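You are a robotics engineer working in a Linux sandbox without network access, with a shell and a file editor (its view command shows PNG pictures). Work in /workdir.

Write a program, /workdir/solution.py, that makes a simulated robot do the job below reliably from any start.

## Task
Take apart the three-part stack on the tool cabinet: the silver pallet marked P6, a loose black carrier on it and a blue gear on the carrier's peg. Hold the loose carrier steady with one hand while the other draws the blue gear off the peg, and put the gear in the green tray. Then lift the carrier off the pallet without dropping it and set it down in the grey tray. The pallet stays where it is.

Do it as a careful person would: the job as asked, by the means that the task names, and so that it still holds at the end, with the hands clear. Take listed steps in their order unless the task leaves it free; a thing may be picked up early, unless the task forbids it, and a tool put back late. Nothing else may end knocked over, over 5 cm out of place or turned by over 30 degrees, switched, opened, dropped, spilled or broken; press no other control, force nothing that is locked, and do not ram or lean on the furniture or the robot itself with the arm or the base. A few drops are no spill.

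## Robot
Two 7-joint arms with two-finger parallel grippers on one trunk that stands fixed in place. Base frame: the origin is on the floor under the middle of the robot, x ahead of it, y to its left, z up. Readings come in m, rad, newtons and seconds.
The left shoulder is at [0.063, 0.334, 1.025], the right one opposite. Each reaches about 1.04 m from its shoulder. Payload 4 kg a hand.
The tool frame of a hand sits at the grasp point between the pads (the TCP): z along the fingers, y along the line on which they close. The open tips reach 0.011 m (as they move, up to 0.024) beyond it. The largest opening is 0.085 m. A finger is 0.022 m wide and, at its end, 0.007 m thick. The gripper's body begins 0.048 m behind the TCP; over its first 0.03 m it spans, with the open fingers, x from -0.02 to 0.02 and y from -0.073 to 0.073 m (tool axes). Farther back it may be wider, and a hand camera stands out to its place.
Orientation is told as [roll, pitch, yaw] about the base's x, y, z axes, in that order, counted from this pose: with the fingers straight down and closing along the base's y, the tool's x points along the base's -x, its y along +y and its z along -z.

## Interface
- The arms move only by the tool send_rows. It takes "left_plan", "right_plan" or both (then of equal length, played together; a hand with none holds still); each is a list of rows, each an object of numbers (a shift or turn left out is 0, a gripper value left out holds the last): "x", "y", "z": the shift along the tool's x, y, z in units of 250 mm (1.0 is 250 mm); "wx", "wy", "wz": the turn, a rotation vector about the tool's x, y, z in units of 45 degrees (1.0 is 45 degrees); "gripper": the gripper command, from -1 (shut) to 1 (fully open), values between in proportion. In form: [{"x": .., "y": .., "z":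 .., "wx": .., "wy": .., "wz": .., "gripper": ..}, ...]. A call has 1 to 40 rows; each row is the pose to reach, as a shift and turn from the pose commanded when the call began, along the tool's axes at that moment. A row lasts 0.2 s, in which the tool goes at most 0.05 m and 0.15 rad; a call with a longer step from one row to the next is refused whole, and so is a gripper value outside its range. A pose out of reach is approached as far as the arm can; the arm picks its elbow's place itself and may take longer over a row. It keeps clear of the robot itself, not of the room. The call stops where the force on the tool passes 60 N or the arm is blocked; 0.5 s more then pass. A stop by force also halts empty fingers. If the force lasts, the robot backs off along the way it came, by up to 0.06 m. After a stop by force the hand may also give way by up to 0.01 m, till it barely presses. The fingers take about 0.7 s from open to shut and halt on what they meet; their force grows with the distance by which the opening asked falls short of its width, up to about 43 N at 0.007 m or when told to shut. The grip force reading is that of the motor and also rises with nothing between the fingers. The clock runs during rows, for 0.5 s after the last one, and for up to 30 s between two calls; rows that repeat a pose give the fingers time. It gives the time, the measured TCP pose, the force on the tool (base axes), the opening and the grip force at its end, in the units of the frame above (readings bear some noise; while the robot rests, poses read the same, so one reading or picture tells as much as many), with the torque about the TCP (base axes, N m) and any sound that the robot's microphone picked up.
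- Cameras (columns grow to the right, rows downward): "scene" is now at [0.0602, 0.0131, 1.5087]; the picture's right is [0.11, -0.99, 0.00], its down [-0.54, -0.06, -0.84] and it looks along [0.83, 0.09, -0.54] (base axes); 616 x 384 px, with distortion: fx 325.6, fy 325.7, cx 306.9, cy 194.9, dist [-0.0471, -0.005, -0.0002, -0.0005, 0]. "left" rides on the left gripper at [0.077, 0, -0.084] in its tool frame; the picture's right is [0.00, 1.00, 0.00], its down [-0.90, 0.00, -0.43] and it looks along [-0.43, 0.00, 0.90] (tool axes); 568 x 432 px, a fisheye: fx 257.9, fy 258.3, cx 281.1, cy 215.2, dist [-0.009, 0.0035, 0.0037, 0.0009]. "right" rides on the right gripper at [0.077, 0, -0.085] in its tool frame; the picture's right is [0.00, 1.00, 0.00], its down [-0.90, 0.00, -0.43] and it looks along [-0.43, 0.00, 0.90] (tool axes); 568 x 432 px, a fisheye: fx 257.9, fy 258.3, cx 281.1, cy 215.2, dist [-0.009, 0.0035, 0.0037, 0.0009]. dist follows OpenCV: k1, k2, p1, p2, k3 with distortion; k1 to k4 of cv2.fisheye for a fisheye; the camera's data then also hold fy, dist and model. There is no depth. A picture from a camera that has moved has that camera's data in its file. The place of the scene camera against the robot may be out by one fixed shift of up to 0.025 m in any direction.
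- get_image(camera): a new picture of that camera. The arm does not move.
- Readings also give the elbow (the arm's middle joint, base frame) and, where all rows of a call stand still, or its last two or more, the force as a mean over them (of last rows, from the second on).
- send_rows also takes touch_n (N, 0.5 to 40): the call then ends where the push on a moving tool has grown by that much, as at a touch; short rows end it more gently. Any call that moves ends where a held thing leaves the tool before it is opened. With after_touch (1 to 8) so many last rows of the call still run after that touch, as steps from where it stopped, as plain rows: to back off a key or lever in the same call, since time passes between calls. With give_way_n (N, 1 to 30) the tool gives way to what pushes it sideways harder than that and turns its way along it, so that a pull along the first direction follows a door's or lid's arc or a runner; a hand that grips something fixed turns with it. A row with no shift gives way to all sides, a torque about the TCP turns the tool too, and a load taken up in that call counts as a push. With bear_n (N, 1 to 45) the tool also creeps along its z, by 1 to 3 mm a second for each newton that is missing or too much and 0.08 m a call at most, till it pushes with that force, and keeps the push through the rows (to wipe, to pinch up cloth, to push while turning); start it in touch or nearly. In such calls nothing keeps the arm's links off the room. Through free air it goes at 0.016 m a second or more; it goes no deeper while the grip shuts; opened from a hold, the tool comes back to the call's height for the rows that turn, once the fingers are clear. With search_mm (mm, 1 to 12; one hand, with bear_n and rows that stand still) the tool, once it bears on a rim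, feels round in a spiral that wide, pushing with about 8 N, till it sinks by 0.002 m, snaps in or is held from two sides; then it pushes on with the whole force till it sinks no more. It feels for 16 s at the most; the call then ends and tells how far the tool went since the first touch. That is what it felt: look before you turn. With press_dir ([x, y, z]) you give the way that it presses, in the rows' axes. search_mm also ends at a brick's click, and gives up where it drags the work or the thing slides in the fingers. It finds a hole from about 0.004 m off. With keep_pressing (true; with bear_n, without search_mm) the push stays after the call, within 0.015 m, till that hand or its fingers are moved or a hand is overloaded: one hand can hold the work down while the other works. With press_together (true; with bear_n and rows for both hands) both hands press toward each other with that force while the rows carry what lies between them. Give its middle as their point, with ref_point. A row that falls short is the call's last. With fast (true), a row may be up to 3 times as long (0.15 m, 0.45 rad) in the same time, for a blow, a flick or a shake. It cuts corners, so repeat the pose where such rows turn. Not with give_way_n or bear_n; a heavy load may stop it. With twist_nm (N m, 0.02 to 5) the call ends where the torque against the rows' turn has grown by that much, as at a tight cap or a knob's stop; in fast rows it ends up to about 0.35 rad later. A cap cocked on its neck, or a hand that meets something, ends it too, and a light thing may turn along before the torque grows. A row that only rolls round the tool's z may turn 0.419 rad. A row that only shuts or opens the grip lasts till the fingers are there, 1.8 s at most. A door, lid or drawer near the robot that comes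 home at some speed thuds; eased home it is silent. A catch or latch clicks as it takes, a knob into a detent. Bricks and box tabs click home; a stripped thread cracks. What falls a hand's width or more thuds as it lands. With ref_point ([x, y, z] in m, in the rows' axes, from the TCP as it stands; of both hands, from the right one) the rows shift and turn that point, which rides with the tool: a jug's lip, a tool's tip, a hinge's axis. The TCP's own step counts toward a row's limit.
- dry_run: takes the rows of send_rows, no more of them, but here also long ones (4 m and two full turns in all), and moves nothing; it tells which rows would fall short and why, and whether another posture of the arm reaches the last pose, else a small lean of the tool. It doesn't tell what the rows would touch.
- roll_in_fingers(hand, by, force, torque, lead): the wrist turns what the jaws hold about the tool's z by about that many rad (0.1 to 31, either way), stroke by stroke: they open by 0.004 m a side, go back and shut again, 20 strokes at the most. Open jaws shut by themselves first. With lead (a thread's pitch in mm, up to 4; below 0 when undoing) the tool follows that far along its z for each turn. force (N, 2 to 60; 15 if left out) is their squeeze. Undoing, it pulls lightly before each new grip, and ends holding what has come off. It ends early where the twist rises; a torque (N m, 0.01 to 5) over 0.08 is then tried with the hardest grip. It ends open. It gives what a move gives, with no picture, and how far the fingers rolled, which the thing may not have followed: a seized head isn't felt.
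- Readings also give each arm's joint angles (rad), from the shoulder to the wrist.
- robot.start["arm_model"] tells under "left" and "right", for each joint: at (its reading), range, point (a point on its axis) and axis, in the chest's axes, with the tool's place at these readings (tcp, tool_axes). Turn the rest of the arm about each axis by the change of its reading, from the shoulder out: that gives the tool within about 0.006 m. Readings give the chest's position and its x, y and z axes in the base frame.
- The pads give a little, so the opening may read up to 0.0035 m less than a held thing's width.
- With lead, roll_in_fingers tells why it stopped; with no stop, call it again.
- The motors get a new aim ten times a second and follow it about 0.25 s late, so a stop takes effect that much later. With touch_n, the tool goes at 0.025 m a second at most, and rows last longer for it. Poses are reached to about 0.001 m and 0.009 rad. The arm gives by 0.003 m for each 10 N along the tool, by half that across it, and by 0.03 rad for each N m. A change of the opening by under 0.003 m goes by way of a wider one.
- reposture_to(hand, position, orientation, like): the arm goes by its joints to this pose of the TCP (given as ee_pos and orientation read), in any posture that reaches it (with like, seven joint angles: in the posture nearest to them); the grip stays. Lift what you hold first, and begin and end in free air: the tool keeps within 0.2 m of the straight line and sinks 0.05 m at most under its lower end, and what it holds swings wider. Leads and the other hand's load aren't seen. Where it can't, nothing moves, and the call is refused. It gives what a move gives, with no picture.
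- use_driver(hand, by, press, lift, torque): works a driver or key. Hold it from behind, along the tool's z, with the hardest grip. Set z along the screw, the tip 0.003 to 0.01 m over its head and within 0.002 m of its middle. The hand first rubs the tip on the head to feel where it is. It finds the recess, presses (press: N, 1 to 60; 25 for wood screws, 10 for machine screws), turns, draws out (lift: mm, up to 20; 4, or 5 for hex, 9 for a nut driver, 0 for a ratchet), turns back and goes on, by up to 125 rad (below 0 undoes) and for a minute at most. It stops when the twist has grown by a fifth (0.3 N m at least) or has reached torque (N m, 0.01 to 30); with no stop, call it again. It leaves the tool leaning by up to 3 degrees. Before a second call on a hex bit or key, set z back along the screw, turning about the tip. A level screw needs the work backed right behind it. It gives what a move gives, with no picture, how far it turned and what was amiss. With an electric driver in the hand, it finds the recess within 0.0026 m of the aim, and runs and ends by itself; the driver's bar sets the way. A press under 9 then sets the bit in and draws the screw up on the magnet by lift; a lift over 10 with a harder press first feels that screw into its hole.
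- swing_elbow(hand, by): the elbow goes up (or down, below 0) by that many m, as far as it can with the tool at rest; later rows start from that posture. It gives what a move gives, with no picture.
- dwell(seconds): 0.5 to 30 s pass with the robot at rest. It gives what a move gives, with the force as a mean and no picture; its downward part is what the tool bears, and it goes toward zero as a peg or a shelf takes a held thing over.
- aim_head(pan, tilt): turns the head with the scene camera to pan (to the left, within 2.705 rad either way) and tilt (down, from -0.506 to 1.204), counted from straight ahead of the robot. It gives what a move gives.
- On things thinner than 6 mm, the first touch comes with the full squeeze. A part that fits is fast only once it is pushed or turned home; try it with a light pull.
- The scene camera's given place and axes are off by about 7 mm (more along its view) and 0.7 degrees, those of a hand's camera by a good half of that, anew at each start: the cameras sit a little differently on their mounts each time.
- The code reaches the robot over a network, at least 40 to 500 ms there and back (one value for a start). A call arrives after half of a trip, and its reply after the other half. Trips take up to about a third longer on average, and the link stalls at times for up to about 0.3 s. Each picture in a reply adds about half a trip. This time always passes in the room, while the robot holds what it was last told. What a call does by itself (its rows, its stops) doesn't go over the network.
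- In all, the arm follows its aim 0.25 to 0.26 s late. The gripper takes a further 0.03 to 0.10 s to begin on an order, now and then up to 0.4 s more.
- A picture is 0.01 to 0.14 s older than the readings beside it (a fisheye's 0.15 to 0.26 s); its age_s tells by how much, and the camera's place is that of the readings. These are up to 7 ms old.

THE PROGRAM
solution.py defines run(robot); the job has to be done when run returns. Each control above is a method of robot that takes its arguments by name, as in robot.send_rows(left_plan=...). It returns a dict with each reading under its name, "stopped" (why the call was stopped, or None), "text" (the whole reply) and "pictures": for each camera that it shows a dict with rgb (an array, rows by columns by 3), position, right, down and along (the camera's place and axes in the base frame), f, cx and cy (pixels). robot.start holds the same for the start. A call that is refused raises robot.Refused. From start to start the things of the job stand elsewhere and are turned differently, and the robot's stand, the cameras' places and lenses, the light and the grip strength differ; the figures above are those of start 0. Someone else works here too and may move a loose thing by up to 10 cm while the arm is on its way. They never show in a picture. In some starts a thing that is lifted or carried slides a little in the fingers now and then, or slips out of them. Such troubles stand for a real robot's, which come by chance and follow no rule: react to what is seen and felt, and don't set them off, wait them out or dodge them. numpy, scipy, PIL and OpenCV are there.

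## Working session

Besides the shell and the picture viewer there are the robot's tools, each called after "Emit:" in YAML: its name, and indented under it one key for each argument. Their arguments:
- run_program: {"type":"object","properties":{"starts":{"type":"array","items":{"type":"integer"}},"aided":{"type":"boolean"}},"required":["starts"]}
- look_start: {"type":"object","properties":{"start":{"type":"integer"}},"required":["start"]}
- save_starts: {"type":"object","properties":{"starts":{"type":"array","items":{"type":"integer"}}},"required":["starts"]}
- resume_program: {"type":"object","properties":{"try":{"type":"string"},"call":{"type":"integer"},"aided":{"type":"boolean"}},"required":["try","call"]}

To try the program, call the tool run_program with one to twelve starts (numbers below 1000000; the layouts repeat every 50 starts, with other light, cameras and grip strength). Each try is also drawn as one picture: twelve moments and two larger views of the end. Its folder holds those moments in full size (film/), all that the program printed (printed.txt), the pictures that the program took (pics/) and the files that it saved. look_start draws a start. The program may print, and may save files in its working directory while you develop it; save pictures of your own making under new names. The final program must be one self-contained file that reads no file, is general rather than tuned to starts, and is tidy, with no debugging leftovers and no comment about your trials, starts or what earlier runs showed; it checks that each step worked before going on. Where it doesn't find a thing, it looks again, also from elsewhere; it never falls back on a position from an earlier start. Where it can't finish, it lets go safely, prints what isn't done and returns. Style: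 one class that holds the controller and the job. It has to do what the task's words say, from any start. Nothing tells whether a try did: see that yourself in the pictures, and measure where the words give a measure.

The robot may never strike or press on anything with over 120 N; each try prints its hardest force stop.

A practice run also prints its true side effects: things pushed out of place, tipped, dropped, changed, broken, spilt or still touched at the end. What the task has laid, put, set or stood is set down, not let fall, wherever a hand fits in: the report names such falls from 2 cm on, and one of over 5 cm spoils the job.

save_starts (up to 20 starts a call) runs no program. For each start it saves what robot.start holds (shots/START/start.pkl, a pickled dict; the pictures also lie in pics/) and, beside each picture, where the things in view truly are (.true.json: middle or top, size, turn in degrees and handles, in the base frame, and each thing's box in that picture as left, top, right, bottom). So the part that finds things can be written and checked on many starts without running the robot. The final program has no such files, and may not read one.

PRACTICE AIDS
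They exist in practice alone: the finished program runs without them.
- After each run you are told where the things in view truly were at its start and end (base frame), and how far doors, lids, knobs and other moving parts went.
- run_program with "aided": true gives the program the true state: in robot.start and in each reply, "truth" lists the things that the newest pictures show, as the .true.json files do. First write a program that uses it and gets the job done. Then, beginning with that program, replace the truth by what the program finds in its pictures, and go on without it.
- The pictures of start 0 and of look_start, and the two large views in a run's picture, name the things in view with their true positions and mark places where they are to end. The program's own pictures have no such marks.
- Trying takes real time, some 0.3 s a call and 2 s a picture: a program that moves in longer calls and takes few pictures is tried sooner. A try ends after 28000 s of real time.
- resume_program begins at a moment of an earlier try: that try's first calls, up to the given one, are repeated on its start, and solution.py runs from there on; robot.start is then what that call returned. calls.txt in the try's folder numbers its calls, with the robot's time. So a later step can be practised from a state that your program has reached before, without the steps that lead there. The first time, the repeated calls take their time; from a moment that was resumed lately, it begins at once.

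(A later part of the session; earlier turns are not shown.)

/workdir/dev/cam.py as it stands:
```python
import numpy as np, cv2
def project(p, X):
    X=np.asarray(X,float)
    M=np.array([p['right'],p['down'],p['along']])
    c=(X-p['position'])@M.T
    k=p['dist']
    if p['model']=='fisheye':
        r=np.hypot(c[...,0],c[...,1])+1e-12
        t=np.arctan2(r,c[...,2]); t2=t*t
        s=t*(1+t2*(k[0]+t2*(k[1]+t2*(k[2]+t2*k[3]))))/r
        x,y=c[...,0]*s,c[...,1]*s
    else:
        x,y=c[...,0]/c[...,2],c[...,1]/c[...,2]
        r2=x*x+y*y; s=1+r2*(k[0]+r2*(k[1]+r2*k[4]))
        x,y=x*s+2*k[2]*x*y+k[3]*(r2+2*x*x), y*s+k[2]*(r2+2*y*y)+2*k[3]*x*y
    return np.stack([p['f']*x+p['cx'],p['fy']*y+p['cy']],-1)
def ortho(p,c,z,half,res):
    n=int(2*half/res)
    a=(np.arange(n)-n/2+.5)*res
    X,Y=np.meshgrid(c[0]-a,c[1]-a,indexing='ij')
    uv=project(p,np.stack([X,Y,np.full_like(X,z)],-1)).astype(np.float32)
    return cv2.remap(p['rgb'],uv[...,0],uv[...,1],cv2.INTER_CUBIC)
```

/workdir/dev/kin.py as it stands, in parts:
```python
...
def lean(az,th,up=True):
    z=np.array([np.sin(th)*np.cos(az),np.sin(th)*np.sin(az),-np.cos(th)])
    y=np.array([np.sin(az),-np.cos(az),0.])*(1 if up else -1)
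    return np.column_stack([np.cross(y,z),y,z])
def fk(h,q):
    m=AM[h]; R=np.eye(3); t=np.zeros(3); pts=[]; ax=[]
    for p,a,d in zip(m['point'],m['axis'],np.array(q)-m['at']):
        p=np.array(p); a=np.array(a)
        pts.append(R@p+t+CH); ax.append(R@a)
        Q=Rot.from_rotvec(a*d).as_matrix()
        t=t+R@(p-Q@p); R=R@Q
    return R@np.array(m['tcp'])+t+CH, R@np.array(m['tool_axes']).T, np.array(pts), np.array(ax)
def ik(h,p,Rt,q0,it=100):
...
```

View /workdir/runs/006_start0/film.png

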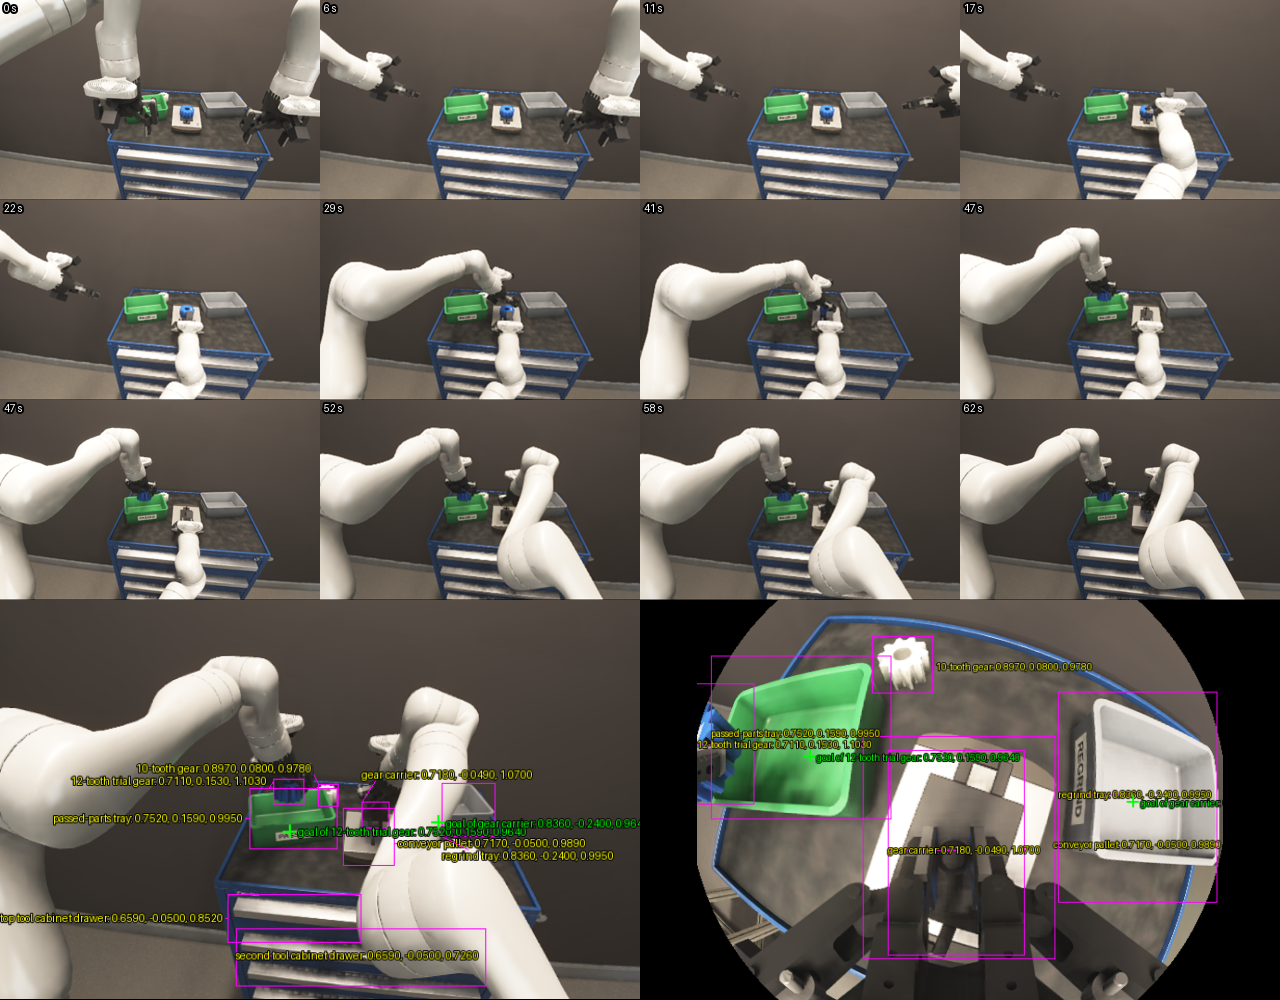

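```bash
cd /workdir; cat > /tmp/k.py <<'E'
import sys; sys.path.insert(0,'/workdir/dev')
from kin import *
np.set_printoptions(precision=2,suppress=True)
for g in [(0.717,-0.05),(0.822,-0.05),(0.85,0.08),(0.735,0.05)]:
  for z in (1.014,1.15):
    q,e=ik('right',np.array([g[0]-0.068,g[1],z]),lean(0,np.radians(76)),[0.8,0.3,0,1.9,0.7,-1.1,-0.6])
    print(g,z,q,round(e,4),fk('right',q)[2][3])
for p,az,th in [((0.55,-0.33,1.2),15,30),((0.6,-0.1,1.15),25,40),((0.72,-0.05,1.03),20,35),((0.5,-0.4,1.2),0,20)]:
    q,e=ik('right',np.array(p),lean(np.radians(az),np.radians(th)),[0.2,0.3,0,1.3,0,1,-0.2])
    print(p,q,round(e,4),fk('right',q)[2][3])
E
python3 /tmp/k.py
cat > /tmp/dims.py <<'E'
import sys; sys.path.insert(0,'/workdir/dev')
from cam import *; import pickle
from scipy.optimize import least_squares
from scipy.ndimage import map_coordinates as mc
from scipy.spatial.transform import Rotation as Rot
np.set_printoptions(precision=4,suppress=True)
a=pickle.load(open('/workdir/runs/003_start0/shots.pkl','rb'));b=pickle.load(open('/workdir/runs/005_start0/shots.pkl','rb'));c=pickle.load(open('/workdir/runs/006_start0/shots.pkl','rb'))
C=np.array([0.717,-0.05,0])
def pj(p,X,fix):
    M=np.array([p['right'],p['down'],p['along']])
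    q=dict(p); q['position']=p['position']+fix[3:6]@M
    M2=Rot.from_rotvec(fix[:3]).as_matrix().T@M
    q['right'],q['down'],q['along']=M2
    return project(q,X)
# dims: pallet a,b ; plate a,b ; tab end, tab half
def model(d,eye):
    pa,pb,ca,cb,te,tb=d; P=[];N=[];I=[]
    def seg(p0,p1,n,k,i,dark):
        for t in np.linspace(.12,.88,k):
            q=np.array(p0)*(1-t)+np.array(p1)*t
            z=0.997
            if dark and (eye[:2]-C[:2]-q)@n<0: z=1.002
            P.append([*q,z]);N.append(np.array([*n,0])*(-1 if dark else 1));I.append(i)
    for s in (1,-1):
        seg((s*pa,-pb),(s*pa,pb),(s,0),16,0,0); seg((-pa,s*pb),(pa,s*pb),(0,s),16,1,0)
        seg((-ca,s*cb),(ca,s*cb),(0,s),12,3,1); seg((s*te,-tb),(s*te,tb),(s,0),6,4,1)
        for u in (1,-1):
            seg((s*ca,u*tb),(s*ca,u*cb),(s,0),3,2,1); seg((s*ca,u*tb),(s*te,u*tb),(0,u),4,5,1)
    return np.array(P)+C,np.array(N,float),np.array(I)
V=[a[i] for i in (3,4,5,6)]+[b[i] for i in (3,4,7,8,9)]+[c[i] for i in (2,6,7,9,10)]
x=np.r_[0.077,0.0665,0.042,0.03,0.063,0.016,np.zeros(14)]
def fix(x,cam): return x[6:13] if cam=='left' else x[13:20]
for rng in (10,7,5,3,2,2):
    obs=[]
    for t,cam,p,s in V:
        P,N,I=model(x[:6],p['position']); f=fix(x,cam)
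        u=pj(p,P,f); T=np.cross(N,[0,0,1]); t2=pj(p,P+T*1e-3,f)-u; n=np.c_[t2[:,1],-t2[:,0]]; n/=np.linalg.norm(n,axis=1)[:,None]
        n*=np.sign(((pj(p,P+N*1e-3,f)-u)*n).sum(1))[:,None]
        L=p['rgb'][...,0].astype(float); ss=np.arange(-rng-1,rng+1.01,0.25)
        q=u[:,None]+ss[None,:,None]*n[:,None]
        pr=mc(L,[q[...,1],q[...,0]],order=3); g=pr[:,:-8]-pr[:,8:]; k=g.argmax(1)
        ok=(g.max(1)>45)&(k>0)&(k<g.shape[1]-1)
        obs.append((u+n*ss[4:-4][k][:,None],n,ok))
    def res(x):
        r=[]
        for (t,cam,p,s),(m,n,ok) in zip(V,obs):
            P,N,I=model(x[:6],p['position']); f=fix(x,cam)
            r.append((((pj(p,P,f)-m)*n).sum(1)+f[6])[ok])
        return np.concatenate(r)
    x=least_squares(res,x,loss='cauchy',f_scale=0.7,x_scale=0.002).x
    r=res(x); print(rng,len(r),np.median(abs(r)).round(3),x[:6])
print(x[6:13],x[13:])
for (t,cam,p,s),(m,n,ok) in zip(V,obs):
    P,N,I=model(x[:6],p['position']); f=fix(x,cam); r=(((pj(p,P,f)-m)*n).sum(1)+f[6])
    print(t,cam,ok.sum(),np.median(abs(r[ok])).round(2))
pickle.dump(x,open('/tmp/x0.pkl','wb'))
E
python3 /tmp/dims.py
```

```text
(0.717, -0.05) 1.014 [ 0.99  0.65  0.31  2.01 -0.92 -0.84  0.28] 0.0 [ 0.2  -0.12  1.36]
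(0.717, -0.05) 1.15 [ 1.05  0.38  0.38  1.87 -1.25 -0.66  0.81] 0.0 [ 0.14 -0.19  1.41]
(0.822, -0.05) 1.014 [ 0.92  0.78  0.47  1.73 -0.83 -0.6   0.24] 0.0 [ 0.25 -0.1   1.32]
(0.822, -0.05) 1.15 [ 1.14  0.64  0.86  1.6  -1.22 -0.24  0.65] 0.0002 [ 0.17 -0.1   1.36]
(0.85, 0.08) 1.014 [ 1.09  1.    0.65  1.3  -1.56 -0.43  0.8 ] 0.0 [ 0.23 -0.02  1.25]
(0.85, 0.08) 1.15 [ 1.31  1.26  1.74  1.17 -1.19  0.52 -0.15] 0.0 [0.18 0.05 1.15]
(0.735, 0.05) 1.014 [ 1.13  0.78  0.38  1.71 -1.24 -0.75  0.54] 0.0 [ 0.19 -0.06  1.32]
(0.735, 0.05) 1.15 [ 1.23  0.58  0.53  1.58 -1.6  -0.62  1.06] 0.0 [ 0.14 -0.11  1.38]
(0.55, -0.33, 1.2) [-0.12  0.07  0.01  1.43 -0.21  1.16  0.42] 0.0002 [ 0.09 -0.34  1.44]
(0.6, -0.1, 1.15) [ 0.28  0.19 -0.13  1.54 -0.    0.71  0.04] 0.0 [ 0.14 -0.31  1.44]
(0.72, -0.05, 1.03) [ 0.38  0.6  -0.07  1.25  0.13  0.68 -0.15] 0.0001 [ 0.28 -0.25  1.37]
(0.5, -0.4, 1.2) [-0.13  0.07  0.09  1.35 -0.08  1.38  0.22] 0.0 [ 0.09 -0.34  1.44]
10 1382 0.661 [0.0789 0.0682 0.0409 0.0295 0.0626 0.0154]
7 1326 0.623 [0.0787 0.0681 0.041  0.0294 0.0626 0.0154]
5 1288 0.589 [0.0788 0.0681 0.041  0.0294 0.0626 0.0153]
3 1253 0.584 [0.0787 0.0681 0.041  0.0294 0.0627 0.0153]
2 1153 0.499 [0.0785 0.068  0.0409 0.0294 0.0626 0.0154]
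2 1133 0.491 [0.0784 0.0679 0.041  0.0295 0.0625 0.0154]
[-0.0086  0.0066  0.0045  0.0003  0.0015 -0.0071 -0.2092] [-0.0046  0.0047  0.0092  0.0019 -0.0002  0.0041 -0.1678]
front left 75 0.74
b left 69 0.75
side left 74 0.28
side low left 74 0.55
above right 82 0.21
near right 59 0.55
side view left 87 0.28
view left 104 0.78
above left 91 0.28
pre left 76 0.59
carry left 102 0.43
peg right 99 0.2
above peg right 85 0.97
peg held right 56 0.46
```

```bash
cd /workdir; cat >> /tmp/dims.py <<'E'
print('per view shifts')
nv=len(V)
def res2(y,split=False):
    x=y[:20]; r=[]
    for i,((t,cam,p,s),(m,n,ok)) in enumerate(zip(V,obs)):
        P,N,I=model(x[:6],p['position']); f=fix(x,cam)
        r.append((((pj(p,P+y[20+3*i:23+3*i],f)-m)*n).sum(1)+f[6])[ok])
    if split: return r
    return np.r_[np.concatenate(r),y[20:]/0.002,(x[4]-0.063)/1e-5]
y=least_squares(res2,np.r_[x,np.zeros(3*nv)],loss='cauchy',f_scale=0.7,x_scale=0.002).x
print(y[:6],y[6:13],y[13:20])
for i,r in enumerate(res2(y,True)): print(V[i][0],V[i][1],np.median(abs(r)).round(2),(y[20+3*i:23+3*i]*1000).round(1),V[i][2]['age_s'])
E
python3 /tmp/dims.py | sed -n '/per view/,$p'
```

```text
per view shifts
[0.0774 0.0671 0.0412 0.03   0.063  0.0161] [-0.0048  0.0006  0.0066  0.0019  0.0026 -0.0061  0.5738] [-0.0008  0.0021  0.0097  0.0024  0.0006  0.0047  0.5993]
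front left 0.16 [-0.5 -0.   1.1] 0.2
b left 0.13 [-0.4  0.6 -1.6] 0.201
side left 0.14 [-1.   0.1 -0.3] 0.219
side low left 0.2 [-1.2  0.4  0.2] 0.209
above right 0.14 [-0.7  0.   0.2] 0.179
near right 0.06 [-0.5  0.2 -0.9] 0.193
side view left 0.14 [0.7 0.8 0.1] 0.2
view left 0.13 [-0.7 -0.7 -0.3] 0.217
above left 0.14 [-0.3 -0.1 -1.4] 0.224
pre left 0.1 [ 0.   0.6 -0.7] 0.212
carry left 0.15 [-0.2  0.4 -2.9] 0.22
peg right 0.16 [ 0.   0.  -0.2] 0.209
above peg right 0.15 [ 0.7  1.  -0.2] 0.204
peg held right 0.29 [ 0.7 -0.5 -0. ] 0.183
```

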